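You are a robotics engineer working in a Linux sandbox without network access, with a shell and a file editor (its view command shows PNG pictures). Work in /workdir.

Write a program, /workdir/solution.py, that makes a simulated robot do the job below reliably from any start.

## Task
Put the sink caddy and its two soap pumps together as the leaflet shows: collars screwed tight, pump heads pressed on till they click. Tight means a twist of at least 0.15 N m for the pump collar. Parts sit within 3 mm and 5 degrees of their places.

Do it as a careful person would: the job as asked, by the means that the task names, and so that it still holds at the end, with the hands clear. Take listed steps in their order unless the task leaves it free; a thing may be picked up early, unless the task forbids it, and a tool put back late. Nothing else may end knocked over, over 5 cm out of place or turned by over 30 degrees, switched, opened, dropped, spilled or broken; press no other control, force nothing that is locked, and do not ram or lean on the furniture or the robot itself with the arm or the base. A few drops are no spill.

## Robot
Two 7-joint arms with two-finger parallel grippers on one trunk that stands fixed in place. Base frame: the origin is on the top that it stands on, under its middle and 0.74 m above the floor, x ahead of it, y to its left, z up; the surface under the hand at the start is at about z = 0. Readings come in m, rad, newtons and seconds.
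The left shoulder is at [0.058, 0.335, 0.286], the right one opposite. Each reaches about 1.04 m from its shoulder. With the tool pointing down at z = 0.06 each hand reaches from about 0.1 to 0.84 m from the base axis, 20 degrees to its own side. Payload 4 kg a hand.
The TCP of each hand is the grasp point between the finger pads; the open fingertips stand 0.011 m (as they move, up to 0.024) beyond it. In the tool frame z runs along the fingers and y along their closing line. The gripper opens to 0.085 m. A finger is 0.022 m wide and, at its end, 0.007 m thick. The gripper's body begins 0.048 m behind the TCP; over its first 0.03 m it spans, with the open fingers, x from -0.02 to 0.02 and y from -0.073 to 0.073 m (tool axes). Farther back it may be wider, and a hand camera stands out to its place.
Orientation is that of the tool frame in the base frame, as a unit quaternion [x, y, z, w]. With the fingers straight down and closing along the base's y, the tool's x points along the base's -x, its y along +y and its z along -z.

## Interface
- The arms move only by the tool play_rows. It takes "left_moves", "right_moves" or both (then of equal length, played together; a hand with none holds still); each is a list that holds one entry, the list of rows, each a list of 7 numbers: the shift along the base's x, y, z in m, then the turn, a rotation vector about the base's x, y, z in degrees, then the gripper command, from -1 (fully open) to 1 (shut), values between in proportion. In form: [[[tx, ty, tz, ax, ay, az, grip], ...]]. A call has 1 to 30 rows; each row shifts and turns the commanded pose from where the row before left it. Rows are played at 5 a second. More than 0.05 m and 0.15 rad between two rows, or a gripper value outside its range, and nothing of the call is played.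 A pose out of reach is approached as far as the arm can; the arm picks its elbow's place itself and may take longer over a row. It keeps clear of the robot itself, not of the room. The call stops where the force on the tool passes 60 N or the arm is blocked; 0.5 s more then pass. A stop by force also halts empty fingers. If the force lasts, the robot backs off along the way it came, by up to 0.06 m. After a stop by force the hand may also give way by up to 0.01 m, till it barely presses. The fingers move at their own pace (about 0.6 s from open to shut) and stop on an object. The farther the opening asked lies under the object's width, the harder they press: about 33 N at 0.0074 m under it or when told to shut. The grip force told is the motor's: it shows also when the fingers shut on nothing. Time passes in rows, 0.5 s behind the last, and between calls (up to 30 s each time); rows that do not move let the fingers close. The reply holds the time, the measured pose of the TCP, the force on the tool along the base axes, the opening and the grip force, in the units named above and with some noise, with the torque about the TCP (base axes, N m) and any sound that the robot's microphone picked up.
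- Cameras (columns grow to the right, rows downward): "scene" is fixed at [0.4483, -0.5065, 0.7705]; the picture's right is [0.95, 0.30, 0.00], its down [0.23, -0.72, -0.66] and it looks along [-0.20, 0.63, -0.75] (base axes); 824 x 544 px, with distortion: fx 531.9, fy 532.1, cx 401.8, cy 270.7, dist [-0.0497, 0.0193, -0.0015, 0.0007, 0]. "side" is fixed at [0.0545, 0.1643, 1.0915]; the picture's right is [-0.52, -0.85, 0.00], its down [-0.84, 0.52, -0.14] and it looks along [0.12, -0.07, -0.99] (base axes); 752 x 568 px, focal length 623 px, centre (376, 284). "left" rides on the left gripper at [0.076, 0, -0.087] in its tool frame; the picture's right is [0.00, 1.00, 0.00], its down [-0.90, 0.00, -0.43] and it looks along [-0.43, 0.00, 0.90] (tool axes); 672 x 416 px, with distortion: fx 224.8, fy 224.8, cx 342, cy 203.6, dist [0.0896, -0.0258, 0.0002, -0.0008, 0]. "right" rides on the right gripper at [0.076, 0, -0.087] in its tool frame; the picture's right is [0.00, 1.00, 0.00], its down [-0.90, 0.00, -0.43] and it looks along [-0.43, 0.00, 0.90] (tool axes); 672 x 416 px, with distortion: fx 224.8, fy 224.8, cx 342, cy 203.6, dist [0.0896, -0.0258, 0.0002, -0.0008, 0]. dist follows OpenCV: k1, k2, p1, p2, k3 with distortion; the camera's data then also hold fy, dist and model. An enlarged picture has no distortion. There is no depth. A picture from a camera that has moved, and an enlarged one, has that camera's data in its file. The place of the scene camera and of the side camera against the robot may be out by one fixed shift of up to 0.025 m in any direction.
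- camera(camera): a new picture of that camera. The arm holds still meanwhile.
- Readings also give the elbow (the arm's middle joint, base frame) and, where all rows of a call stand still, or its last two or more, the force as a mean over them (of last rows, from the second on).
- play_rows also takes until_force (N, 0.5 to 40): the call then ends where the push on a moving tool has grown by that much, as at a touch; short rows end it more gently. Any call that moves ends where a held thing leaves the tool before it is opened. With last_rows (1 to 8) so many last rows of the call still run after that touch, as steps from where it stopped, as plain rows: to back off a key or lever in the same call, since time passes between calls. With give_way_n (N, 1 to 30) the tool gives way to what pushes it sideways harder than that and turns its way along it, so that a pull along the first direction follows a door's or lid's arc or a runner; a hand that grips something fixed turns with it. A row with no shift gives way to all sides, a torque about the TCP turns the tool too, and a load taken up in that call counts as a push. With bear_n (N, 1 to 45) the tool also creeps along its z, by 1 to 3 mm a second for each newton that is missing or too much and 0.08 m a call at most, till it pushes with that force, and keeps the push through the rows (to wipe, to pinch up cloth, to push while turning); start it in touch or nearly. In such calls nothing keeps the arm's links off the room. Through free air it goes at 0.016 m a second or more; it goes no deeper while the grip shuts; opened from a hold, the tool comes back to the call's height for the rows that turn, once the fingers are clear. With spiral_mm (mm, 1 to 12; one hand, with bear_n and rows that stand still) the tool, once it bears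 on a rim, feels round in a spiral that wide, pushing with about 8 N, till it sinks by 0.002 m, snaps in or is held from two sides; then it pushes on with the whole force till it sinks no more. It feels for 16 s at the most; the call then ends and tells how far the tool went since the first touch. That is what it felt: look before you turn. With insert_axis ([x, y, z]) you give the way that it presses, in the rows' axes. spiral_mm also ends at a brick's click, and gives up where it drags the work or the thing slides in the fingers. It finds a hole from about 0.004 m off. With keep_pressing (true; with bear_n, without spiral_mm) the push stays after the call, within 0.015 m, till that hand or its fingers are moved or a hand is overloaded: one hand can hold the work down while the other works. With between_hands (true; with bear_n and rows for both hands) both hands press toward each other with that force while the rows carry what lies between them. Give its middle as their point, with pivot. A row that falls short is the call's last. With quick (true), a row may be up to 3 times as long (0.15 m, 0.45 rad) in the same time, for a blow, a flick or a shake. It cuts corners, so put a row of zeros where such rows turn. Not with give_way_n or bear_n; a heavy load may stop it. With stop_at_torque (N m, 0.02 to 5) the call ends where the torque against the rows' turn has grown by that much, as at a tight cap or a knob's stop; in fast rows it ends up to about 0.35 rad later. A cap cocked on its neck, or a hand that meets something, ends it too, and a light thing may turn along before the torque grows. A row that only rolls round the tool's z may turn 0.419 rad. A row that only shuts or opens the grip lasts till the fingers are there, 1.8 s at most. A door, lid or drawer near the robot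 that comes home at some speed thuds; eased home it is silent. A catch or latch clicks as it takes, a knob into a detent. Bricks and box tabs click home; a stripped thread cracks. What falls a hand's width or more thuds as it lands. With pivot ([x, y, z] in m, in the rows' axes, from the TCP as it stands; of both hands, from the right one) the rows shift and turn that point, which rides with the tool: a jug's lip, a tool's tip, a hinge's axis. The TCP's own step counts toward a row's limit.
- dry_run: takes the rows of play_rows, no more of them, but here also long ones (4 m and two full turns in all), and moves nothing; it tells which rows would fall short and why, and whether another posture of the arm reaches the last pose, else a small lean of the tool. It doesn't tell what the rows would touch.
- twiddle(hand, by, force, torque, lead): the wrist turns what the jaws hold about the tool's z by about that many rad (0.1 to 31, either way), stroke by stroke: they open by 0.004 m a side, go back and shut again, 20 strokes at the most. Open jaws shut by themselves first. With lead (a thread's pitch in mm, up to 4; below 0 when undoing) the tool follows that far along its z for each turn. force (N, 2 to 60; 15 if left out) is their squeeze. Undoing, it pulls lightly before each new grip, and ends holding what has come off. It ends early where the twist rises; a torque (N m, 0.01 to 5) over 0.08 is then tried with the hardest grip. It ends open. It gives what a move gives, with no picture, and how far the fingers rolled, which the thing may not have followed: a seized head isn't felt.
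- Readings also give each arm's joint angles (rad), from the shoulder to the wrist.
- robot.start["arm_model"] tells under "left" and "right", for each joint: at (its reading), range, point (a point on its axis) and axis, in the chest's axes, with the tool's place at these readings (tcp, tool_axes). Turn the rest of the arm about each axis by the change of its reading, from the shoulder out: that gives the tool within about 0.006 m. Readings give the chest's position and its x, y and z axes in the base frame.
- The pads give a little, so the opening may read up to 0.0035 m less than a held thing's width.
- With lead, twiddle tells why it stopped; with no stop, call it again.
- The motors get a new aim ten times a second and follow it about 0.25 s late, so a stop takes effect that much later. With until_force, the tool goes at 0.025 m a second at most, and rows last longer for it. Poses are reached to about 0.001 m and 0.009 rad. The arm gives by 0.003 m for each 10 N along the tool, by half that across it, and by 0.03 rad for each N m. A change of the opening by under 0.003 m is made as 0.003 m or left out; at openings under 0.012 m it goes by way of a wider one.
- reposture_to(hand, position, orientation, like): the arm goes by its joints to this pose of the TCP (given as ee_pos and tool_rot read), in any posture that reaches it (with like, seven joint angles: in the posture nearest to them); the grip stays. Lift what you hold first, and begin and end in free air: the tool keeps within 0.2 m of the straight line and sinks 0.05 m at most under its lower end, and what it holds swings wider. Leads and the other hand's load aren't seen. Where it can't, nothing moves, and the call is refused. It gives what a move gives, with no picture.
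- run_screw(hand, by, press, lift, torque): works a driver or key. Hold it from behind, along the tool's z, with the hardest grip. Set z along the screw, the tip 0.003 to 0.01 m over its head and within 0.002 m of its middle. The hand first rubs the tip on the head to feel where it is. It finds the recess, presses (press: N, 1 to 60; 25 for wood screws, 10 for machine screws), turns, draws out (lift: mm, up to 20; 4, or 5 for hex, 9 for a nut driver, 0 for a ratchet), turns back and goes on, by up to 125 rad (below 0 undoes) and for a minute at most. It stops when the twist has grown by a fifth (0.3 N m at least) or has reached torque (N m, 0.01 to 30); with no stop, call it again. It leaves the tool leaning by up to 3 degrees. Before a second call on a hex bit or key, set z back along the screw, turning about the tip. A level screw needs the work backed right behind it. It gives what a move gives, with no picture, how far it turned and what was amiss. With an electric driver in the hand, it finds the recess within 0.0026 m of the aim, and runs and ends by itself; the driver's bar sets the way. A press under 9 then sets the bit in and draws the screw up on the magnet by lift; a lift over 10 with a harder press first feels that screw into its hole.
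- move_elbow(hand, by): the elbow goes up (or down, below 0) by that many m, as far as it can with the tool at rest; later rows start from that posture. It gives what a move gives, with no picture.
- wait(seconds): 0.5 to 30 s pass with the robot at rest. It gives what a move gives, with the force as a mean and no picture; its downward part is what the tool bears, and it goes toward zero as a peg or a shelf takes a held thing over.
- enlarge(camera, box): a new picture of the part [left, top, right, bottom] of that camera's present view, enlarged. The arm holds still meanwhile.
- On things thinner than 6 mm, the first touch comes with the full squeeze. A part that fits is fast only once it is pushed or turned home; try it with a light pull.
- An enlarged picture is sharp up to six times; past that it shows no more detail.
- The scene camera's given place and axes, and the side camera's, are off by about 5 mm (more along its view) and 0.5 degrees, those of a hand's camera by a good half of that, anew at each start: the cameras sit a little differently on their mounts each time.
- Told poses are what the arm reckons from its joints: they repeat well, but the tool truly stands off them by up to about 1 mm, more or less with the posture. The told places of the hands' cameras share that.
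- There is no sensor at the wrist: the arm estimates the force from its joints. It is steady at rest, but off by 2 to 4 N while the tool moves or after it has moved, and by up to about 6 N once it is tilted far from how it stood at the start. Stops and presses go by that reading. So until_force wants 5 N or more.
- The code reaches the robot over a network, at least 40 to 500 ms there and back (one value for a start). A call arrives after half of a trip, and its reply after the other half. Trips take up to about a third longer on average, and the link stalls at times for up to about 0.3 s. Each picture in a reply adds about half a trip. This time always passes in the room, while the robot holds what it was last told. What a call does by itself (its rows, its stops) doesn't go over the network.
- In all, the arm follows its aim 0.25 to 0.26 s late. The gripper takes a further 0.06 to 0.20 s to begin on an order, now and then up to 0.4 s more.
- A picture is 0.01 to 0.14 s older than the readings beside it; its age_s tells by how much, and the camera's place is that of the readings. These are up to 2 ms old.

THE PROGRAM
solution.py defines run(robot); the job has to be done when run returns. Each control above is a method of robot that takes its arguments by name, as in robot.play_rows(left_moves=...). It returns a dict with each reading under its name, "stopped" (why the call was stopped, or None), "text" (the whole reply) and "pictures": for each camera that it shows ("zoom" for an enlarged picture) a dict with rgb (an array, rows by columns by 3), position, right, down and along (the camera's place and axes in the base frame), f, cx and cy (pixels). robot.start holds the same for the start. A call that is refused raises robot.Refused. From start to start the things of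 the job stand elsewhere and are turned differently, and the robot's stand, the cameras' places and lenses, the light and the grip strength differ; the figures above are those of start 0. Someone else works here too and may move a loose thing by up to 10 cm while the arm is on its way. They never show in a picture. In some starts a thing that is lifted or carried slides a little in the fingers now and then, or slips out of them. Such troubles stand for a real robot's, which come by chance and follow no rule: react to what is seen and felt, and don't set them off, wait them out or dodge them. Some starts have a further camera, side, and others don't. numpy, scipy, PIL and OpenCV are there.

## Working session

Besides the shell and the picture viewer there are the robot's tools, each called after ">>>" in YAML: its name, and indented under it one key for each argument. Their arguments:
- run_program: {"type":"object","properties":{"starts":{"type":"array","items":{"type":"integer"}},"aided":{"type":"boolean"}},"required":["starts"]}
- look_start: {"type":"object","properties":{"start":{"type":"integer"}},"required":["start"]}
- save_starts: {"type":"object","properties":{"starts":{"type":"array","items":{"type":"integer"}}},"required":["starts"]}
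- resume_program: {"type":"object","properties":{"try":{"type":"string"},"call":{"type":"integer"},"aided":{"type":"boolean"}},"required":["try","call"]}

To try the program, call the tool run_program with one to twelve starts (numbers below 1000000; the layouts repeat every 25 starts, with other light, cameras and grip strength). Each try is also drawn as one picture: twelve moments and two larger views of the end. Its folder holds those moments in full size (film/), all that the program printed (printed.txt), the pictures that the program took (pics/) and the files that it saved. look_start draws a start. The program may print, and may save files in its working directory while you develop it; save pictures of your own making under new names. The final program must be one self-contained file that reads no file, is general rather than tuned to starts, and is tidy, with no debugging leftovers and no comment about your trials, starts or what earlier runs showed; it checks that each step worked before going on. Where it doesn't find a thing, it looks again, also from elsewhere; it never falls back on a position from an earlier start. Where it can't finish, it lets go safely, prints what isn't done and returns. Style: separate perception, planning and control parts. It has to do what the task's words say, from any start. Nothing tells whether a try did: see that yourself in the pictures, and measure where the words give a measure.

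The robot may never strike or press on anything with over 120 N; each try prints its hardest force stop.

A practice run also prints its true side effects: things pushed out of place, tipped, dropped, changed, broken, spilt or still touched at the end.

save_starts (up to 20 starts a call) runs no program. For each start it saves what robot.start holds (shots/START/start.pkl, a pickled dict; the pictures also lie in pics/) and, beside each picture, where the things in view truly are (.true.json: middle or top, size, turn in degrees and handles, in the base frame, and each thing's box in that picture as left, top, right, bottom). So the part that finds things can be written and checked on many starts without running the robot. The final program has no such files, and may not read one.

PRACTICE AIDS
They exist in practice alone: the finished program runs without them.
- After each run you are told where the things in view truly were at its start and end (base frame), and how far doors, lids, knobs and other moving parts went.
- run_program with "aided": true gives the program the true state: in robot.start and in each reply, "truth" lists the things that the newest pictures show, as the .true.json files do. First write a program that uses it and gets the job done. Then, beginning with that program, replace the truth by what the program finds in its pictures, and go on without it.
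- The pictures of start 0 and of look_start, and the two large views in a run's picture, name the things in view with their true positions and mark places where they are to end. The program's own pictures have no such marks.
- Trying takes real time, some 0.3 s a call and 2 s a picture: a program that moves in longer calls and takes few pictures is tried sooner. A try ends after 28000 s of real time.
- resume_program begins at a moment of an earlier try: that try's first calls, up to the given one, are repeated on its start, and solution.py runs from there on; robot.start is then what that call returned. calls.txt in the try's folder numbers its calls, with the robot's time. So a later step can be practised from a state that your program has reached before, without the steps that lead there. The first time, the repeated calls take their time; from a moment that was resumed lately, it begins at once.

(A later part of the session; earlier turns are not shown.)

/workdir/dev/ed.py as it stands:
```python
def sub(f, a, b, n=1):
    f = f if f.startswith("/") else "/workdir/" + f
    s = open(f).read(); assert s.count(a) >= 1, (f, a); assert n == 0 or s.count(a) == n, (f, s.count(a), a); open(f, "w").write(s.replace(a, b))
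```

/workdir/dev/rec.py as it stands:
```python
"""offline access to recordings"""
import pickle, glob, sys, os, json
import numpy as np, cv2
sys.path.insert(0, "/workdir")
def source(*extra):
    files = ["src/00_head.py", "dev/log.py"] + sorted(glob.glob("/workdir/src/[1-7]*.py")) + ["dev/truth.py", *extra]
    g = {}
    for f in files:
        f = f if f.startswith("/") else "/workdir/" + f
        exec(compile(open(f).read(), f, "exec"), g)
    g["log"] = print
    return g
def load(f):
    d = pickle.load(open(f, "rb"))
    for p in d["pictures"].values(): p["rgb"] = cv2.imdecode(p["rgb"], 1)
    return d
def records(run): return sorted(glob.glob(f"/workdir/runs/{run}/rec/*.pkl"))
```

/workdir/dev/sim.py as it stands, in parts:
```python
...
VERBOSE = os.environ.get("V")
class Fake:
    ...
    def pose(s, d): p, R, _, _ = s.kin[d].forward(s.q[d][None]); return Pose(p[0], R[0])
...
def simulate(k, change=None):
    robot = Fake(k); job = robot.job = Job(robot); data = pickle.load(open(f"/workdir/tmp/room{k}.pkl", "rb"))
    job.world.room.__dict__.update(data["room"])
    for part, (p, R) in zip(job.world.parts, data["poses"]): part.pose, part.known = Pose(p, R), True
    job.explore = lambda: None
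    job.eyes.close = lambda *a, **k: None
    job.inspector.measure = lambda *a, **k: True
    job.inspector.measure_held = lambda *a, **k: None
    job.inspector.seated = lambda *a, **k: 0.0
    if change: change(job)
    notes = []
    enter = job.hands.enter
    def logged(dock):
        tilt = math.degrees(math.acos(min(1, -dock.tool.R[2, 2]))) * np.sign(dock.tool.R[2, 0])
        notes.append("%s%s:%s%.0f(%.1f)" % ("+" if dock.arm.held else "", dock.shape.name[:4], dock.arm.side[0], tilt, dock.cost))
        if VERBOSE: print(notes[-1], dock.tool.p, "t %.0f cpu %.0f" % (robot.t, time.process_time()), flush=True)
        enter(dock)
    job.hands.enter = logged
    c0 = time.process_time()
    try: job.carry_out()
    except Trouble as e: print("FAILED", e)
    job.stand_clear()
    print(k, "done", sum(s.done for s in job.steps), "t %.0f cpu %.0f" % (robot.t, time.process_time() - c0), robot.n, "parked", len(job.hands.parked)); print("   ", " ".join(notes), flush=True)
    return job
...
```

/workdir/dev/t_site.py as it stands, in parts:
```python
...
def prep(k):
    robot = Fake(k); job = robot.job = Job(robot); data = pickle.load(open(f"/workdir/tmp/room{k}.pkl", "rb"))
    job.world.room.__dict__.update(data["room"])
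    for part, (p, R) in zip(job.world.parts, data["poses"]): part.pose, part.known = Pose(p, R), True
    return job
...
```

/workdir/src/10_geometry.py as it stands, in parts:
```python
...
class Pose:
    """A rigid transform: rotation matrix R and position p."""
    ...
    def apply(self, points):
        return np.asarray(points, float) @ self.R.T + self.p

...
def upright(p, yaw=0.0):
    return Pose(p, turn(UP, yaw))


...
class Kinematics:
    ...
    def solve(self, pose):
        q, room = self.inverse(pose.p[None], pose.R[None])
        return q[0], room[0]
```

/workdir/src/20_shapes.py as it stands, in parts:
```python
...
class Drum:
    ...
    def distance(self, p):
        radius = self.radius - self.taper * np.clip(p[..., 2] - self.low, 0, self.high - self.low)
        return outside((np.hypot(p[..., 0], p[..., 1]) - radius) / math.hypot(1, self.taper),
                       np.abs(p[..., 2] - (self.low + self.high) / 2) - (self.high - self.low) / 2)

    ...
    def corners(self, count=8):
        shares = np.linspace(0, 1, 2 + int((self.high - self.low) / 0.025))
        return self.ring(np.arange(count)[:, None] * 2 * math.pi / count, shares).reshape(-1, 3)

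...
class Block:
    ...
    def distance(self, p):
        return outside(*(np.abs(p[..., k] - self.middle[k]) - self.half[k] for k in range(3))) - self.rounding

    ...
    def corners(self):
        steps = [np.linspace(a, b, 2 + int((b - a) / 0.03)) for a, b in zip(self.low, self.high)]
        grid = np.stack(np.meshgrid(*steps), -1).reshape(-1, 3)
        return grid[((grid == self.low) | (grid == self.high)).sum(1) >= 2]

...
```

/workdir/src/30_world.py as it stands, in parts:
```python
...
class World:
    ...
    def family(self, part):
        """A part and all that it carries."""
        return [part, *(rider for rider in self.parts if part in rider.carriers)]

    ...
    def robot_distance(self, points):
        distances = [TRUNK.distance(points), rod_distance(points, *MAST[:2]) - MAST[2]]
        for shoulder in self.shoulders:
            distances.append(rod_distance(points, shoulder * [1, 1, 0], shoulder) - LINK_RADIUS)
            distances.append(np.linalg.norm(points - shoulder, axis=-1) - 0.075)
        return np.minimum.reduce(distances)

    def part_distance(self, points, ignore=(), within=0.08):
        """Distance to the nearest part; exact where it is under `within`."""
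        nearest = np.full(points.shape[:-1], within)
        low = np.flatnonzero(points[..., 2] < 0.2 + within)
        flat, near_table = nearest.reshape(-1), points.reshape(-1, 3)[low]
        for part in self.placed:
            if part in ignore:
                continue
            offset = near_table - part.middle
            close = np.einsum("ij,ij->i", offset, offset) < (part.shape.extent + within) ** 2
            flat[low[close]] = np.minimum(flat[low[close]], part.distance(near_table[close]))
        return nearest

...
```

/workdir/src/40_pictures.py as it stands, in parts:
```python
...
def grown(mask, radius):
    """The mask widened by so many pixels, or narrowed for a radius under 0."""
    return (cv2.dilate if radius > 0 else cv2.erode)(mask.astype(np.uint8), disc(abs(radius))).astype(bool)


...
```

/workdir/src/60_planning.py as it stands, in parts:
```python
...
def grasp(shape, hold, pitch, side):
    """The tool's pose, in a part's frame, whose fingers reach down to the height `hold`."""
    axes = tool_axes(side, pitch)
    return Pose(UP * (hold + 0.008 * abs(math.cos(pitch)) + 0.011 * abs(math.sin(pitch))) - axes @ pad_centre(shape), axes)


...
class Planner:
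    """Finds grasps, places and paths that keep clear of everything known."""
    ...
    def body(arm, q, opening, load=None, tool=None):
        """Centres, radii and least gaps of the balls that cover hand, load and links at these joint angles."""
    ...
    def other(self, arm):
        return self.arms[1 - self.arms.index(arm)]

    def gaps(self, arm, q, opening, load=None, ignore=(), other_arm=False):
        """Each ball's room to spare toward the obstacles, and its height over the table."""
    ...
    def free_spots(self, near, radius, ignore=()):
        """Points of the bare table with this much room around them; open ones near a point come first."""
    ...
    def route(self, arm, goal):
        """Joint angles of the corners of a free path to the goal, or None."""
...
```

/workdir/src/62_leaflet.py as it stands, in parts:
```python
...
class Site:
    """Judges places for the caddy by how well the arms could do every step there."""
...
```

```bash
cd /workdir/dev; export OMP_NUM_THREADS=1; python3 - <<'EOF'
from ed import sub
sub("src/30_world.py", "within=0.08", "within=0.1")
EOF
timeout 550 python3 sim.py 0 1 2 3 4 5 > /tmp/a.txt 2>&1 & timeout 550 python3 sim.py 6 7 8 9 10 11 > /tmp/b.txt 2>&1; wait; cat /tmp/a.txt /tmp/b.txt
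```

```text
Setback: the left arm has no free way there.
Setback: the left arm has no free way there.
Setback: the left arm has no free way there.
Setback: the left arm has no free way there.
Setback: the left arm has no free way there.
Setback: the left arm has no free way there.
Setback: the left arm has no free way there.
Setback: the left arm has no free way there.
Setback: the left arm has no free way there.
Setback: the left arm has no free way there.
FAILED too many setbacks
0 done 6 t 229 cpu 30 {'rows': 0, 'repost': 11} parked 2
    ambe:r0(0.6) +ambe:r0(0.1) gree:l0(0.5) +gree:l0(0.2) barr:l0(0.2) +barr:l0(0.9) barr:l0(0.0) +barr:l0(0.5) spri:r0(0.5) +spri:r0(0.5) spri:r-15(0.7) +spri:r-15(0.8) plun:l0(0.7) plun:l0(0.4) plun:l0(0.7) plun:l0(0.8) plun:l0(0.8) plun:l0(0.9) plun:l0(1.2) plun:l15(1.3) plun:l0(1.2) plun:l0(1.3)
Setback: the left arm has no free way there.
Setback: the left arm has no free way there.
1 done 14 t 715 cpu 40 {'rows': 0, 'repost': 30} parked 2
    ambe:r0(0.8) +ambe:r0(0.3) gree:r-15(0.5) +gree:r-15(1.8) barr:r0(0.3) +barr:r0(0.6) barr:r-15(0.6) +barr:r-15(1.7) spri:r0(0.1) +spri:r0(0.7) spri:l30(1.2) spri:l30(1.0) +spri:l30(1.2) plun:r-15(1.8) +plun:r-15(0.5) plun:r-15(1.8) +plun:r-15(1.4) coll:r0(0.2) +coll:r0(1.0) coll:r-0(0.6) coll:l30(1.2) +coll:l30(1.5) +coll:l30(1.6) coll:r0(2.4) head:r0(0.2) +head:r0(1.1) head:r0(0.6) +head:r0(2.8) cup:l-30(1.4) +cup:l-30(0.9) cup:r-0(0.9) +cup:r-0(3.3) brus:l45(1.6) +brus:l45(2.0)
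Setback: no hand can turn the collar for the green bottle.
Setback: no hand can turn the collar for the green bottle.
Setback: no hand can turn the collar for the green bottle.
Setback: no hand can turn the collar for the green bottle.
Setback: no hand can turn the collar for the green bottle.
Setback: no hand can turn the collar for the green bottle.
Setback: no hand can turn the collar for the green bottle.
Setback: no hand can turn the collar for the green bottle.
Setback: no hand can turn the collar for the green bottle.
Setback: no hand can turn the collar for the green bottle.
FAILED too many setbacks
2 done 9 t 389 cpu 15 {'rows': 0, 'repost': 6} parked 2
    ambe:r-30(2.4) +ambe:r-30(1.0) gree:r-15(1.1) +gree:r-15(1.4) barr:r15(0.5) +barr:r15(1.2) barr:r0(0.1) +barr:r0(0.6) spri:r15(0.4) +spri:r15(1.3) spri:r0(1.4) +spri:r0(0.6) plun:r-15(0.7) +plun:r-15(1.1) plun:r0(0.9) +plun:r0(0.3) coll:r-15(0.5) +coll:r-15(1.6) coll:r-0(1.7) coll:r0(1.2) +coll:r0(0.8)
Setback: the right arm has no free way there.
Setback: the right arm has no free way there.
Setback: the left arm has no free way there.
Setback: the left arm has no free way there.
Setback: the left arm has no free way there.
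Setback: the left arm has no free way there.
Setback: the left arm has no free way there.
Setback: the left arm has no free way there.
Setback: the left arm has no free way there.
Setback: the left arm has no free way there.
Setback: the left arm has no free way there.
Setback: the left arm has no free way there.
FAILED too many setbacks
3 done 2 t 108 cpu 37 {'rows': 0, 'repost': 9} parked 2
    ambe:r0(0.5) +ambe:r0(0.4) gree:r30(1.3) gree:r-30(1.4) gree:l-15(1.7) +gree:l-15(1.0) barr:l-15(0.8) barr:l-15(1.0) barr:l-15(1.2) barr:l-15(1.4) barr:l-15(1.6) barr:l30(1.1) barr:l30(1.2) barr:l-15(1.8) barr:l30(1.4) barr:l-15(2.0)
4 done 14 t 767 cpu 35 {'rows': 0, 'repost': 32} parked 2
    ambe:r0(0.4) +ambe:r0(0.1) gree:l-15(0.9) +gree:l-15(1.1) barr:l0(0.1) +barr:l0(1.2) barr:l-15(0.5) +barr:l-15(1.3) spri:r0(0.5) +spri:r0(0.5) spri:l-15(1.4) +spri:l-15(1.3) plun:l0(0.5) +plun:l0(0.9) plun:l15(1.1) +plun:l15(1.4) coll:r0(0.4) +coll:r0(0.8) coll:r0(0.4) coll:r-30(1.4) +coll:r-30(1.7) coll:l0(2.0) head:r0(0.5) +head:r0(0.9) head:l-15(0.9) +head:l-15(1.5) cup:r-30(1.3) +cup:r-30(1.0) cup:r-0(0.1) +cup:r-0(2.3) brus:l0(0.4) +brus:l0(2.2)
Setback: the right arm has no free way there.
Setback: the right arm has no free way there.
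Setback: the right arm has no free way there.
Setback: the right arm has no free way there.
Setback: the right arm has no free way there.
Setback: the right arm has no free way there.
Setback: the right arm has no free way there.
Setback: the right arm has no free way there.
Setback: the right arm has no free way there.
Setback: the left arm has no free way there.
Setback: the left arm has no free way there.
Setback: the left arm has no free way there.
Setback: the left arm has no free way there.
Setback: the left arm has no free way there.
Setback: the left arm has no free way there.
Setback: the left arm has no free way there.
Setback: the left arm has no free way there.
Setback: the left arm has no free way there.
Setback: the left arm has no free way there.
FAILED too many setbacks
5 done 2 t 82 cpu 37 {'rows': 0, 'repost': 5} parked 2
    ambe:r0(0.7) +ambe:r0(0.1) gree:r0(0.3) gree:r0(1.0) gree:r15(1.0) gree:r0(1.5) gree:r0(1.8) gree:r15(1.8) gree:r0(2.3) gree:r-30(1.4) gree:r0(2.6) gree:r30(2.1) +gree:r30(0.8) barr:l0(0.5) barr:l0(0.3) barr:l0(0.3) barr:l0(0.3) barr:l0(0.4) barr:l0(0.5) barr:l0(0.5) barr:l0(0.6) barr:l0(0.7) barr:l0(0.7)
Setback: the left arm has no free way there.
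Setback: the left arm has no free way there.
Setback: the left arm has no free way there.
6 done 14 t 691 cpu 24 {'rows': 0, 'repost': 28} parked 2
    ambe:r-15(1.8) +ambe:r-15(0.5) gree:r0(0.1) +gree:r0(0.9) barr:r0(0.2) +barr:r0(0.4) barr:r0(0.1) +barr:r0(1.2) spri:r0(0.7) +spri:r0(0.5) spri:l45(1.8) +spri:l45(1.5) plun:r0(0.8) +plun:r0(0.2) plun:r15(0.9) +plun:r15(0.8) coll:r-45(2.3) +coll:r-45(1.9) coll:r-0(0.4) coll:l45(2.7) +coll:l45(1.7) +coll:l45(2.5) +coll:l45(3.3) +coll:l45(3.9) coll:r0(1.1) head:r0(0.2) +head:r0(0.6) head:l45(3.8) +head:l45(5.3) cup:r0(2.4) +cup:r0(2.2) brus:l45(1.6) +brus:l45(2.3)
Setback: no hand can turn the collar for the green bottle.
Setback: no hand can turn the collar for the green bottle.
Setback: no hand can turn the collar for the green bottle.
Setback: no hand can turn the collar for the green bottle.
Setback: no hand can turn the collar for the green bottle.
Setback: no hand can turn the collar for the green bottle.
Setback: no hand can turn the collar for the green bottle.
Setback: no hand can turn the collar for the green bottle.
Setback: no hand can turn the collar for the green bottle.
Setback: no hand can turn the collar for the green bottle.
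FAILED too many setbacks
7 done 9 t 429 cpu 15 {'rows': 0, 'repost': 18} parked 2
    ambe:l30(1.2) +ambe:l30(0.7) gree:r-30(1.6) +gree:r-30(2.0) barr:r-30(0.9) +barr:r-30(1.4) barr:r-30(1.0) +barr:r-30(1.9) spri:l0(0.4) +spri:l0(0.5) spri:r-30(1.3) +spri:r-30(1.8) plun:r-30(1.8) +plun:r-30(1.1) plun:r-30(2.8) +plun:r-30(1.5) coll:l0(0.6) +coll:l0(0.8) coll:l0(0.4) coll:l45(1.3) +coll:l45(1.7)
8 done 14 t 770 cpu 26 {'rows': 0, 'repost': 44} parked 2
    ambe:l0(0.5) +ambe:l0(0.1) gree:r0(0.4) +gree:r0(0.3) barr:r-15(0.8) +barr:r-15(1.2) barr:r-15(1.3) +barr:r-15(0.8) spri:l0(0.5) +spri:l0(0.5) spri:r-15(1.5) +spri:r-15(1.0) plun:r-30(2.6) +plun:r-30(1.0) plun:r-30(3.2) +plun:r-30(0.9) coll:l0(0.5) +coll:l0(0.8) coll:l-0(0.4) coll:r0(1.1) +coll:r0(0.9) coll:r0(0.4) head:r-15(0.6) +head:r-15(1.8) head:l60(3.0) +head:l60(1.6) head:r-0(0.6) +head:r-0(0.8) cup:r0(0.1) +cup:r0(2.5) brus:r0(0.2) +brus:r0(0.7)
Setback: the left arm has no free way there.
Setback: the left arm has no free way there.
Setback: the left arm has no free way there.
Setback: the left arm has no free way there.
Setback: the left arm has no free way there.
Setback: the left arm has no free way there.
Setback: the left arm has no free way there.
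Setback: the left arm has no free way there.
Setback: the left arm has no free way there.
Setback: the left arm has no free way there.
Setback: the left arm has no free way there.
Setback: the left arm has no free way there.
FAILED too many setbacks
9 done 8 t 378 cpu 21 {'rows': 0, 'repost': 36} parked 2
    ambe:l0(1.0) +ambe:l0(0.1) gree:r15(1.0) +gree:r15(1.5) barr:l30(1.5) barr:l30(1.5) barr:l-30(1.4) +barr:l-30(1.2) barr:r-15(1.3) +barr:r-15(1.0) spri:l0(0.4) +spri:l0(0.5) spri:r0(0.6) +spri:r0(0.9) plun:r-30(3.3) +plun:r-30(1.2) plun:r-30(3.5) +plun:r-30(1.0) coll:l0(0.7) +coll:l0(0.8) +coll:l0(0.9) +coll:l0(0.9) +coll:l0(0.9) +coll:l0(1.0) +coll:l0(1.0) +coll:l0(1.0) +coll:l0(1.0) +coll:l0(1.2) +coll:l0(1.2) +coll:l0(0.5)
10 done 14 t 640 cpu 20 {'rows': 0, 'repost': 20} parked 2
    ambe:r0(0.4) +ambe:r0(0.4) gree:r-30(1.0) +gree:r-30(1.6) barr:r0(0.1) +barr:r0(0.7) barr:r-15(0.5) +barr:r-15(1.7) spri:r0(0.1) +spri:r0(0.7) spri:l30(1.5) +spri:l30(1.2) plun:r0(0.7) +plun:r0(0.4) plun:r-15(1.0) +plun:r-15(1.6) coll:r0(0.1) +coll:r0(1.1) coll:r-0(0.6) coll:r-45(2.7) +coll:r-45(2.1) coll:r-0(2.3) head:r0(0.1) +head:r0(1.1) head:r-45(2.8) +head:r-45(2.2) cup:r0(1.2) +cup:r0(3.5) brus:r-30(2.3) +brus:r-30(3.7)
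Setback: the right arm has no free way there.
Setback: the right arm has no free way there.
Setback: the right arm has no free way there.
Setback: the right arm has no free way there.
Setback: the right arm has no free way there.
Setback: the right arm has no free way there.
Setback: the right arm has no free way there.
Setback: the right arm has no free way there.
Setback: the right arm has no free way there.
Setback: the right arm has no free way there.
FAILED too many setbacks
11 done 0 t 59 cpu 4 {'rows': 0, 'repost': 3} parked 2
    cadd:r0(0.4) +cadd:r0(0.1) ambe:r0(0.1) +ambe:r0(0.2) +ambe:r0(0.3) +ambe:r0(0.5) +ambe:r0(1.0) +ambe:r0(1.1) +ambe:r0(1.3) +ambe:r0(1.8) +ambe:r0(1.9) +ambe:r0(2.1) +ambe:r0(2.6) +ambe:r0(0.1)
```

```bash
cd /workdir/dev; export OMP_NUM_THREADS=1; python3 - <<'EOF'
from ed import sub
sub("dev/sim.py", "    c0 = time.process_time()\n    try", '''    route = job.planner.route
    def why(arm, goal):
        r = route(arm, goal)
        if r is None and VERBOSE:
            P = job.planner; q = np.array([arm.joints, arm.kinematics.solve(goal)[0]]); g, h = P.gaps(arm, q, arm.opening, arm.load, other_arm=True); g0, _ = P.gaps(arm, q, arm.opening, arm.load)
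            print("  NO ROUTE", arm.side, arm.pose.p, "->", goal.p, "gaps", g.min(1), g.argmin(1), "without other", g0.min(1), g0.argmin(1), "other", P.other(arm).pose.p, "q", q[0], q[1])
        return r
    job.planner.route = why
    c0 = time.process_time()
    try''')
EOF
(for k in 0 3 5; do V=1 python3 sim.py $k | grep -B1 "NO ROUTE" | head -9; done) > /tmp/a.txt 2>&1 & (for k in 9 11; do V=1 python3 sim.py $k | grep -B1 "NO ROUTE" | head -9; done) > /tmp/b.txt 2>&1; wait; cat /tmp/a.txt /tmp/b.txt
```

```text
plun:l0(0.7) [ 0.107 -0.129  0.068] t 220 cpu 13
  NO ROUTE left [0.112 0.523 0.36 ] -> [ 0.107 -0.129  0.189] gaps [ 0.033 -0.006] [47 57] without other [0.033 0.033] [47 47] other [ 0.112 -0.523  0.36 ] q [-1.316 -0.274 -0.     1.912 -0.     1.503  0.006] [ 1.465  0.472  0.     1.638 -0.     1.031  2.147]
--
plun:l0(0.4) [ 0.107 -0.129  0.068] t 228 cpu 15
  NO ROUTE left [0.112 0.523 0.36 ] -> [ 0.107 -0.129  0.189] gaps [ 0.033 -0.006] [47 57] without other [0.033 0.033] [47 47] other [ 0.112 -0.523  0.36 ] q [-1.316 -0.274 -0.     1.912 -0.     1.503  0.006] [ 1.466  0.472  0.     1.638 -0.     1.031 -0.996]
--
plun:l0(0.7) [ 0.107 -0.129  0.068] t 228 cpu 17
  NO ROUTE left [0.112 0.523 0.36 ] -> [ 0.107 -0.129  0.189] gaps [ 0.033 -0.006] [47 57] without other [0.033 0.033] [47 47] other [ 0.112 -0.523  0.36 ] q [-1.316 -0.274 -0.     1.912 -0.     1.503  0.006] [ 1.466  0.472  0.     1.638 -0.     1.031 -1.519]
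--
gree:r30(1.3) [-0.147  0.019  0.083] t 35 cpu 5
  NO ROUTE right [0.121 0.045 0.216] -> [-0.147  0.019  0.218] gaps [0.033 0.015] [47 12] without other [0.033 0.015] [47 12] other [0.112 0.523 0.36 ] q [ 1.362  0.273 -0.056  1.853  0.017  1.015 -0.709] [ 2.353  0.591  0.     1.472  0.329  1.498 -2.535]
--
gree:r-30(1.4) [-0.147  0.019  0.083] t 35 cpu 9
  NO ROUTE right [0.121 0.045 0.216] -> [-0.147  0.019  0.218] gaps [0.033 0.017] [47 53] without other [0.033 0.017] [47 53] other [0.112 0.523 0.36 ] q [ 1.362  0.273 -0.056  1.853  0.017  1.015 -0.709] [2.353 0.592 0.    1.471 0.329 1.499 0.608]
--
barr:l-15(0.8) [ 0.068 -0.184  0.143] t 100 cpu 21
  NO ROUTE left [0.238 0.142 0.218] -> [ 0.068 -0.184  0.26 ] gaps [ 0.033 -0.034] [47 57] without other [0.033 0.023] [47 23] other [ 0.112 -0.523  0.36 ] q [ 0.819  0.197 -0.     1.989  0.009  1.218  0.032] [1.676 0.408 0.    1.529 0.237 1.052 2.141]
--
gree:r0(0.3) [0.001 0.112 0.081] t 35 cpu 4
  NO ROUTE right [0.27  0.104 0.216] -> [0.001 0.112 0.216] gaps [ 0.033 -0.007] [47 57] without other [0.033 0.033] [47 47] other [0.112 0.523 0.36 ] q [ 1.187  0.487  0.108  1.519 -0.057  1.139  1.429] [ 1.699  0.409  0.     1.647 -0.001  1.085  0.221]
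--
gree:r0(1.0) [0.001 0.112 0.069] t 35 cpu 4
  NO ROUTE right [0.27  0.104 0.216] -> [0.001 0.112 0.204] gaps [ 0.033 -0.003] [47 57] without other [0.033 0.033] [47 47] other [0.112 0.523 0.36 ] q [ 1.187  0.487  0.108  1.519 -0.057  1.139  1.429] [ 1.699  0.423  0.     1.668 -0.001  1.05   0.221]
--
gree:r15(1.0) [0.004 0.113 0.083] t 35 cpu 5
  NO ROUTE right [0.27  0.104 0.216] -> [0.004 0.113 0.218] gaps [ 0.033 -0.03 ] [47 57] without other [0.033 0.033] [47 47] other [0.112 0.523 0.36 ] q [ 1.187  0.487  0.108  1.519 -0.057  1.139  1.429] [ 1.526  0.473  0.     1.572 -0.259  1.211  2.07 ]
--
barr:l30(1.5) [ 0.217 -0.433  0.144] t 82 cpu 7
  NO ROUTE left [0.112 0.523 0.36 ] -> [ 0.217 -0.433  0.261] gaps [ 0.033 -0.006] [47 12] without other [0.033 0.024] [47 40] other [ 0.112 -0.523  0.36 ] q [-1.315 -0.273 -0.     1.912  0.001  1.502  0.006] [ 1.309  0.853  0.     0.825 -0.176  0.966  0.355]
--
barr:l30(1.5) [ 0.256 -0.443  0.144] t 92 cpu 10
  NO ROUTE left [0.112 0.523 0.36 ] -> [ 0.256 -0.443  0.261] gaps [ 0.033 -0.025] [47 56] without other [0.033 0.033] [47 47] other [ 0.112 -0.523  0.36 ] q [-1.315 -0.273 -0.     1.912  0.001  1.502  0.006] [ 1.377  0.919  0.     0.69   0.173  1.035 -0.351]
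--
+coll:l0(0.8) [ 0.16  -0.159  0.141] t 352 cpu 24
  NO ROUTE left [0.349 0.047 0.166] -> [ 0.16  -0.159  0.252] gaps [ 0.02  -0.004] [40 97] without other [0.02  0.033] [40 87] other [ 0.112 -0.523  0.36 ] q [ 0.647  0.402 -0.167  1.858  0.083  0.89  -1.989] [ 1.365  0.495  0.     1.382 -0.001  1.265 -2.203]
--
+ambe:r0(0.2) [0.159 0.194 0.089] t 40 cpu 5
  NO ROUTE right [0.402 0.183 0.216] -> [0.159 0.194 0.216] gaps [ 0.033 -0.022] [111 121] without other [0.033 0.013] [111  46] other [0.112 0.523 0.36 ] q [ 1.001  0.814  0.049  0.914 -0.036  1.415  1.884] [1.383 0.601 0.    1.319 0.    1.222 2.108]
--
+ambe:r0(0.3) [0.159 0.194 0.089] t 40 cpu 5
  NO ROUTE right [0.402 0.183 0.216] -> [0.159 0.194 0.216] gaps [ 0.033 -0.021] [111 121] without other [0.033 0.013] [111  26] other [0.112 0.523 0.36 ] q [ 1.001  0.814  0.049  0.914 -0.036  1.415  1.884] [ 1.382  0.601  0.     1.32  -0.     1.22  -1.033]
--
+ambe:r0(0.5) [0.159 0.194 0.089] t 40 cpu 5
  NO ROUTE right [0.402 0.183 0.216] -> [0.159 0.194 0.216] gaps [ 0.033 -0.022] [111 121] without other [0.033 0.02 ] [111  14] other [0.112 0.523 0.36 ] q [ 1.001  0.814  0.049  0.914 -0.036  1.415  1.884] [ 1.382  0.601  0.     1.32   0.001  1.221 -2.604]
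--
```

View /workdir/tmp/m1.png

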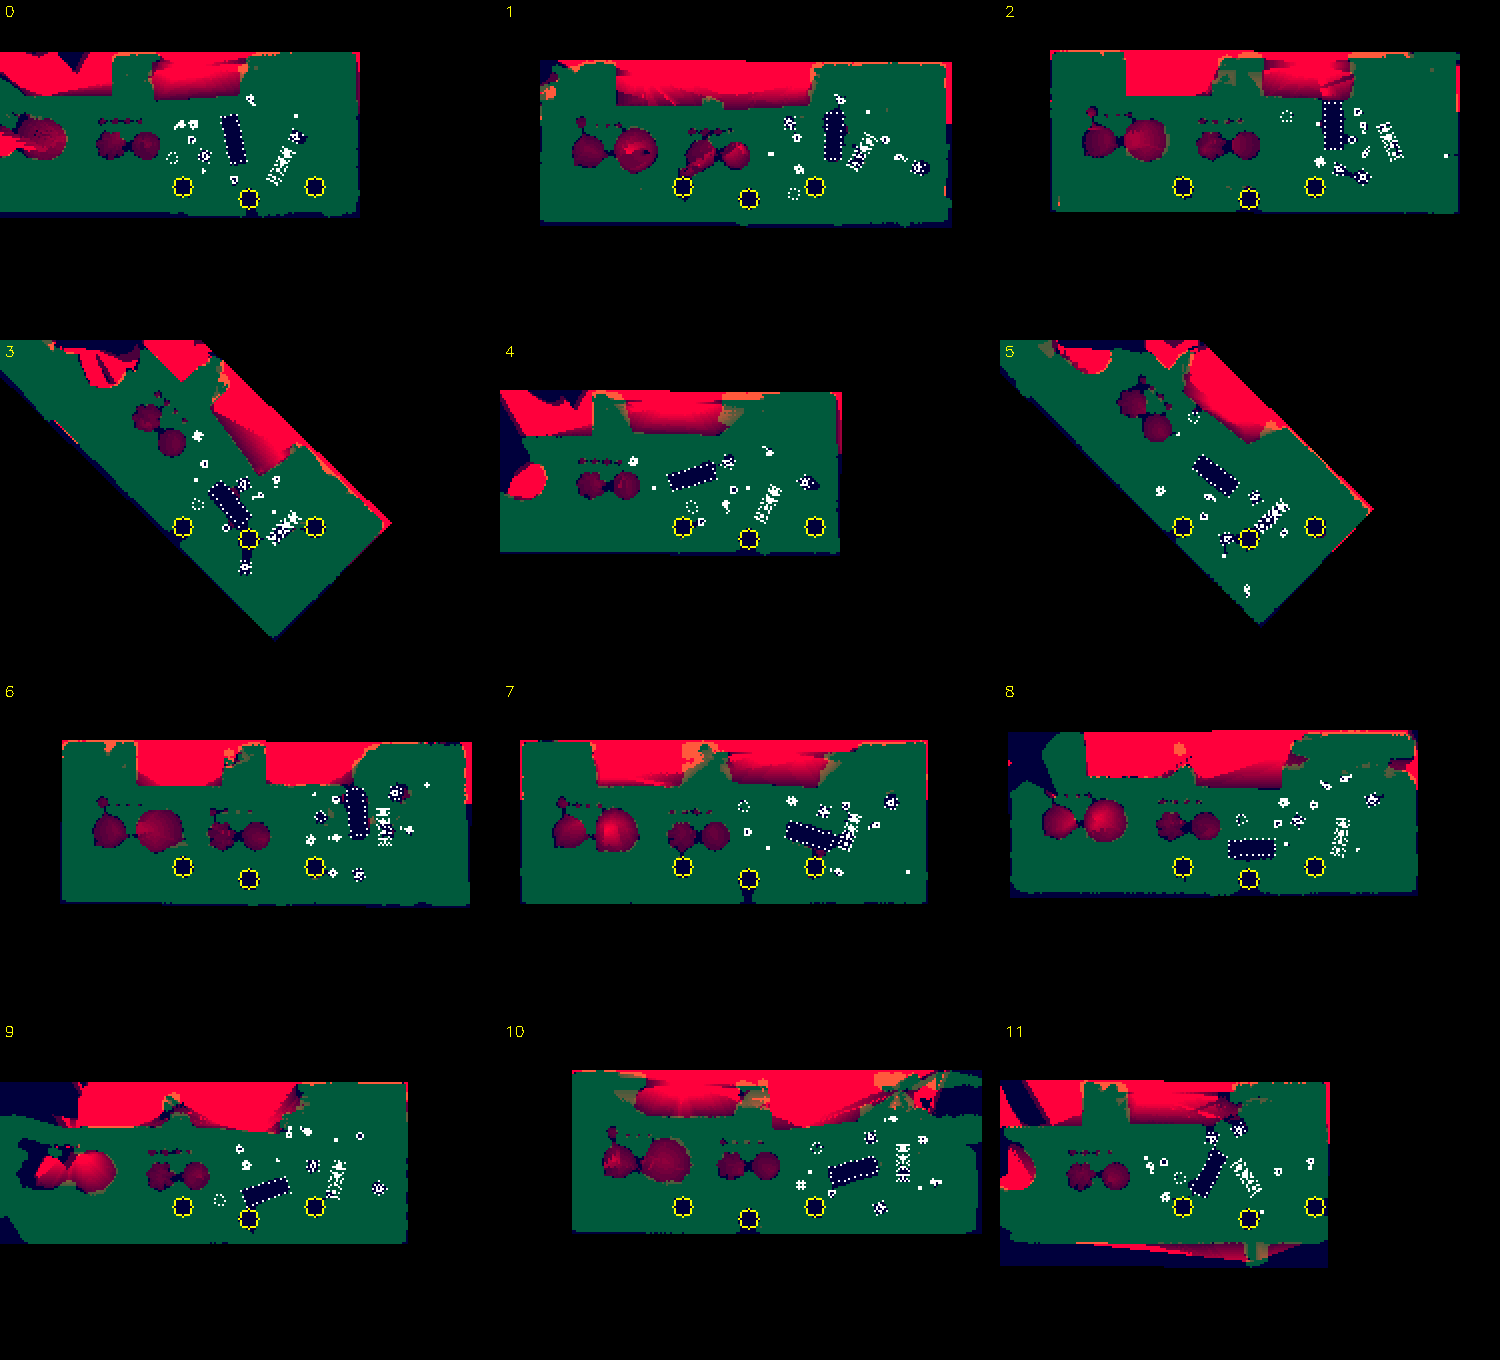

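```bash
cd /workdir/dev; export OMP_NUM_THREADS=1; cat > t_dbg.py <<'EOF'
from t_site import *
for k in (2, 7, 11):
    job = prep(k); site = Site(job.planner); P = job.planner
    picks = [p for a in job.arms for p in P.picks(a, job.caddy)]
    print(k, "picks", [(p.arm.side, round(p.cost, 1), round(math.degrees(p.family[1]))) for p in picks])
    room = job.world.room; inland = grown(room.hull, -4); outline = CADDY.corners[CADDY.corners[:, 2] > 0] * [1, 1, 0.5]
    for spot in itertools.islice(P.free_spots(job.caddy.pose.p, 0.055, (job.caddy,)), 25):
        ok = []
        for yaw in job.caddy.pose.yaw + np.radians([0, 25, -25, 50, -50, 75, -75]):
            edge = upright(spot, yaw).apply(outline); ok.append("%.0f" % (1000 * job.world.distance(edge, (job.caddy,)).min()) + "*" * int(not room.at(inland, edge).all()))
        print("  ", spot[:2], ok)
EOF
python3 t_dbg.py
```

```text
2 picks []
   [ 0.38 -0.44] ['-8', '-9', '-9', '-2', '-2', '3', '-3']
   [ 0.29 -0.23] ['-18', '-15', '22', '3', '18', '23', '12']
   [ 0.29 -0.41] ['-1', '3', '-10', '0', '-10', '-1', '-0']
   [ 0.5  -0.65] ['6', '10', '18', '6', '-2', '8', '-6']
   [ 0.2 -0.2] ['38', '16', '51', '21', '35', '21', '14']
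   [ 0.44 -0.29] ['-9', '-9', '-9', '-9', '-16', '-12', '-10']
   [ 0.59 -0.65] ['-5*', '-9*', '-9*', '5', '7*', '-3', '-6']
   [ 0.47 -0.74] ['-1', '37', '-2', '56', '-7', '55', '35']
   [ 0.11 -0.17] ['66', '29', '33', '-8', '29', '-2', '4']
   [ 0.29 -0.14] ['-15', '30', '-10', '2', '-9', '-9', '-9']
   [ 0.56 -0.74] ['27', '36', '33', '37', '35', '74', '61']
   [ 0.41 -0.8 ] ['26', '65', '-1', '47', '-9', '15', '-7']
   [ 0.41 -0.08] ['-9', '-9', '-9', '3', '-9', '-9', '-10']
   [ 0.17 -0.11] ['9', '-9', '17', '-9', '24', '-9', '15']
   [ 0.02 -0.17] ['68*', '66*', '38*', '27*', '-6*', '-7*', '-4*']
   [ 0.32 -0.83] ['29', '51', '-4', '7', '-9', '-10', '-9']
   [ 0.08 -0.74] ['8*', '-1*', '5*', '23', '45', '25', '26']
   [ 0.02 -0.47] ['-15*', '-18*', '-14*', '-28*', '-8*', '-22*', '-15*']
   [ 0.5  -0.83] ['39', '79', '36', '86', '30', '79', '57']
   [ 0.17 -0.65] ['-6', '-2', '-17', '4', '-10', '-2', '-18']
   [ 0.38 -0.89] ['68', '68', '57', '62', '30', '48', '36']
   [ 0.14 -0.83] ['27', '-8', '51', '-4', '47', '-2', '45']
   [ 0.23 -0.86] ['57', '45', '41', '2', '14', '-9', '-9']
   [ 0.02 -0.68] ['35*', '-6*', '53*', '-0*', '73*', '-3*', '44*']
   [ 0.47 -0.92] ['46', '40', '27', '5*', '-3*', '-9*', '-9*']
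7 picks []
   [ 0.23 -0.32] ['23', '3', '-8', '-2', '-6', '-18', '-17']
   [ 0.26 -0.14] ['9', '19', '3', '13', '4', '3', '5']
   [ 0.08 -0.17] ['-10', '-13', '3', '-2', '6', '-1', '6']
   [ 0.26 -0.23] ['26', '6', '-1', '12', '-8', '7', '-4']
   [-0.01 -0.17] ['-7', '-4', '14*', '4*', '59*', '10*', '57*']
   [ 0.23 -0.41] ['-7', '-18', '-8', '-18', '-18', '-6', '-15']
   [ 0.32 -0.08] ['-18', '-7', '-17', '-2', '20', '-6', '26']
   [ 0.08 -0.59] ['-4', '13', '-1', '10', '-1', '29', '31']
   [ 0.47 -0.56] ['14', '9', '12', '-7', '17', '-2', '11']
   [-0.01 -0.59] ['15', '11', '11*', '45*', '44*', '67*', '61*']
   [ 0.11 -0.68] ['10', '43', '15', '77', '27', '52', '23']
   [ 0.47 -0.47] ['-9', '-9', '-9', '15', '-9', '17', '-7']
   [ 0.17 -0.59] ['-9', '-6', '-18', '-6', '-18', '-2', '2']
   [ 0.02 -0.68] ['11', '6', '46*', '7', '66*', '42*', '68*']
   [-0.04 -0.38] ['-13*', '11*', '-42*', '-3*', '-47*', '2*', '-35*']
   [ 0.38 -0.59] ['-18', '-18', '-3', '-14', '-2', '-15', '-2']
   [-0.04 -0.26] ['13*', '-2*', '16*', '-44*', '8*', '-42*', '-25*']
   [ 0.14 -0.02] ['4', '9', '-2', '12', '-24', '-24', '-24']
   [ 0.17 -0.74] ['11*', '44*', '11', '65*', '7', '65', '20']
   [ 0.53 -0.62] ['7', '38', '2', '39', '-2', '20', '15']
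   [ 0.41 -0.08] ['-9', '-18', '-9', '-18', '-9', '-9', '-9']
   [-0.04 -0.5 ] ['7*', '22*', '4*', '28*', '7*', '22*', '5*']
   [ 0.23 -0.8 ] ['27*', '23*', '17*', '50*', '22*', '67*', '35']
   [0.02 0.16] ['-13', '-16', '0*', '6', '-2*', '12*', '5*']
   [ 0.56 -0.71] ['27', '51', '2*', '17*', '-9*', '-8*', '-9*']
11 picks [('left', np.float64(2.2), 15), ('left', np.float64(2.4), 30), ('left', np.float64(3.1), 15), ('left', np.float64(3.4), 30), ('right', np.float64(0.4), 0), ('right', np.float64(0.6), 0), ('right', np.float64(0.7), -15), ('right', np.float64(1.0), 15), ('right', np.float64(1.1), -30), ('right', np.float64(1.7), -15), ('right', np.float64(2.0), 15), ('right', np.float64(2.1), -30), ('right', np.float64(2.2), 30), ('right', np.float64(2.3), -45), ('right', np.float64(3.2), 30), ('right', np.float64(3.3), -45)]
   [0.23 0.22] ['27', '28', '-13', '33', '-9', '43', '-9']
   [0.17 0.16] ['-1', '30', '-1', '55', '-1', '52', '8']
   [0.08 0.16] ['42', '60', '1', '28', '2', '0', '-4']
   [0.29 0.28] ['-17', '-6', '-11', '26', '7', '43', '7']
   [0.29 0.16] ['9', '-18', '26', '-18', '-10', '-6', '-13']
   [-0.01  0.19] ['-9', '-9', '7', '-9', '1', '-19', '-15']
   [0.38 0.34] ['-9', '-9', '-8', '-9', '9', '-9', '3']
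   [0.14 0.25] ['-40', '-20', '-45', '4', '-28', '-17', '-18']
   [ 0.35 -0.08] ['4', '21', '10', '1', '3', '-2', '11']
   [0.35 0.1 ] ['-14', '-18', '-17', '-13', '-1', '-11', '-15']
   [0.14 0.07] ['-18', '-18', '-18', '-16', '-6', '-22', '-6']
   [ 0.44 -0.11] ['29', '20', '29', '19', '5', '21', '7']
   [ 0.11 -0.17] ['10', '-5', '12', '-1', '-3', '-3', '-1']
   [0.35 0.01] ['-16', '-18', '-10', '-11', '12', '-18', '5']
   [0.05 0.55] ['23', '23', '11', '7', '5', '10', '22']
   [0.38 0.43] ['-9', '-9', '-8', '-9', '12', '-9', '22']
   [ 0.38 -0.17] ['5', '11', '43', '14', '47', '27', '23']
   [ 0.02 -0.17] ['11', '12', '-11', '8', '-4', '17', '-7']
   [-0.04  0.28] ['-9', '-33', '-9', '-48', '12', '-42', '-7']
   [0.38 0.58] ['-9', '-9', '-8', '-9', '-0', '10', '7']
   [-0.04  0.4 ] ['-47*', '-30', '-51', '-9', '-7', '-9', '12']
   [ 0.5  -0.17] ['49', '19', '60', '-3', '50', '2', '6']
   [-0.04  0.49] ['-9*', '-9*', '-9', '-9*', '14', '-9', '3']
   [-0.01  0.61] ['-9', '-8', '12', '-9', '41', '1', '42']
   [ 0.44 -0.23] ['58', '35', '33', '32', '34', '27', '29']
```

```bash
cd /workdir/dev; export OMP_NUM_THREADS=1; cat > t_dbg.py <<'EOF'
from t_site import *
def blame(job, arm, tool, opening, ignore):
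    q, room = arm.kinematics.solve(tool)
    if room < 0.04: return "reach%.2f" % room
    c, r, l = Planner.body(arm, q[None], opening); w = job.world
    g = {"part": w.part_distance(c, ignore), "robot": w.robot_distance(c) - 0.006, "room": w.room.distance(c) - 0.004}
    k = min(g, key=lambda k: (g[k] - r - l).min()); return "%s%.0f/%d" % (k, 1000 * (g[k] - r - l).min(), (g[k] - r - l).argmin())
if __name__ == "__main__":
  for k in (2, 7, 11):
    job = prep(k); P = job.planner
    for arm in job.arms:
        print(k, arm.side, "caddy", [blame(job, arm, job.caddy.pose @ grasp(CADDY, 0.008, math.radians(p), s), 0.085, (job.caddy,)) for p in (0, 15, -15, 30, -30) for s in (0, math.pi)])
        for x in (-POCKET, POCKET):
            c = job.caddy.pose @ Pose((x, 0, 0.109)); b = math.atan2(*(c.p - arm.kinematics.shoulder)[1::-1])
            print("    ", c.p[:2], [blame(job, arm, upright(c.p) @ grasp(COLLAR, 0.004, 0.0, b + math.radians(a)), 0.05, job.world.parts) for a in range(-160, 161, 20)])
EOF
python3 t_dbg.py
```

```text
2 left caddy ['reach-1.00', 'reach-1.00', 'reach-1.00', 'reach-1.00', 'reach-1.00', 'reach-1.00', 'reach-1.00', 'reach-1.00', 'reach-1.00', 'reach-1.00']
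     [ 0.288 -0.419] ['reach-1.00', 'reach-1.00', 'reach-1.00', 'reach-1.00', 'reach-1.00', 'reach-1.00', 'reach-1.00', 'reach-1.00', 'reach-1.00', 'reach-1.00', 'reach-1.00', 'reach-1.00', 'reach-1.00', 'reach-1.00', 'reach-1.00', 'reach-1.00', 'reach-1.00']
     [ 0.44  -0.417] ['reach-1.00', 'reach-1.00', 'reach-1.00', 'reach-1.00', 'reach-1.00', 'reach-1.00', 'reach-1.00', 'reach-1.00', 'reach-1.00', 'reach-1.00', 'reach-1.00', 'reach-1.00', 'reach-1.00', 'reach-1.00', 'reach-1.00', 'reach-1.00', 'reach-1.00']
2 right caddy ['room-4/4', 'room-4/8', 'room-4/4', 'reach0.00', 'reach-0.05', 'room-4/8', 'room-43/57', 'reach-0.23', 'reach-0.24', 'reach0.03']
     [ 0.288 -0.419] ['part33/47', 'part33/47', 'part33/47', 'part33/47', 'part33/47', 'part33/47', 'part33/47', 'part33/47', 'part33/47', 'part33/47', 'part33/47', 'part33/47', 'part33/47', 'part33/47', 'part33/47', 'part33/47', 'part33/47']
     [ 0.44  -0.417] ['room3/14', 'room3/14', 'room12/14', 'room11/25', 'room-0/26', 'room-2/32', 'room4/32', 'room8/20', 'room-7/20', 'room-26/12', 'room-30/12', 'room-13/34', 'room-4/34', 'room-0/46', 'room-2/40', 'room4/40', 'room17/40']
7 left caddy ['room-6/9', 'room-6/3', 'reach-0.00', 'room-4/4', 'room-4/8', 'reach0.01', 'reach-1.00', 'room-4/4', 'room-4/8', 'reach-1.00']
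     [ 0.237 -0.235] ['part33/47', 'part33/47', 'robot28/20', 'robot24/20', 'robot21/12', 'robot24/34', 'robot28/34', 'part33/47', 'part33/47', 'part33/47', 'part33/47', 'part33/47', 'part33/47', 'part33/47', 'part33/47', 'part33/47', 'part33/47']
     [ 0.191 -0.379] ['reach-1.00', 'reach-1.00', 'reach-1.00', 'reach-1.00', 'reach-1.00', 'reach-1.00', 'reach-1.00', 'reach-1.00', 'reach-1.00', 'reach-1.00', 'reach-1.00', 'reach-1.00', 'reach-1.00', 'reach-1.00', 'reach-1.00', 'reach-1.00', 'reach-1.00']
7 right caddy ['reach-0.27', 'reach-0.27', 'reach-0.34', 'reach-0.11', 'reach-0.11', 'reach-0.34', 'reach-0.26', 'room-4/4', 'reach-0.07', 'reach-0.26']
     [ 0.237 -0.235] ['robot24/34', 'robot28/34', 'part33/47', 'part33/47', 'part33/47', 'part33/47', 'part33/47', 'part33/47', 'part33/47', 'part33/47', 'part33/47', 'part33/47', 'part33/47', 'part33/47', 'part33/47', 'robot28/20', 'robot24/20']
     [ 0.191 -0.379] ['reach-0.10', 'reach-0.10', 'reach-0.10', 'reach-0.10', 'reach-0.10', 'reach-0.10', 'reach-0.10', 'reach-0.10', 'reach-0.10', 'reach-0.10', 'reach-0.10', 'reach-0.10', 'reach-0.10', 'reach-0.10', 'reach-0.10', 'reach-0.10', 'reach-0.10']
11 left caddy ['reach-0.09', 'reach-0.09', 'part24/12', 'reach-0.38', 'reach-0.38', 'reach-0.05', 'part6/20', 'reach-1.00', 'reach-1.00', 'reach-0.06']
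     [0.16  0.237] ['reach-0.11', 'reach-0.11', 'reach-0.11', 'reach-0.11', 'reach-0.11', 'reach-0.11', 'reach-0.11', 'reach-0.11', 'reach-0.11', 'reach-0.11', 'reach-0.11', 'reach-0.11', 'reach-0.11', 'reach-0.11', 'reach-0.11', 'reach-0.11', 'reach-0.11']
     [0.292 0.161] ['part33/47', 'part33/47', 'part33/47', 'part33/47', 'part33/47', 'part33/47', 'part33/47', 'part33/47', 'part33/47', 'part33/47', 'part33/47', 'part33/47', 'part33/47', 'part33/47', 'part33/47', 'part33/47', 'part33/47']
11 right caddy ['part33/47', 'part33/47', 'part24/12', 'robot-12/57', 'robot-11/57', 'part33/47', 'part6/20', 'robot-87/57', 'robot-87/57', 'part30/14']
     [0.16  0.237] ['robot3/15', 'robot-5/14', 'robot-8/14', 'robot-3/14', 'robot3/15', 'robot3/15', 'robot3/15', 'robot-1/20', 'robot-22/20', 'robot-37/20', 'robot-41/20', 'robot-35/12', 'robot-41/34', 'robot-34/34', 'robot-16/34', 'robot3/15', 'robot3/15']
     [0.292 0.161] ['part33/47', 'part33/47', 'part33/47', 'part33/47', 'part33/47', 'part33/47', 'part33/47', 'part33/47', 'part33/47', 'part33/47', 'part33/47', 'part33/47', 'part33/47', 'part33/47', 'part33/47', 'part33/47', 'part33/47']
```

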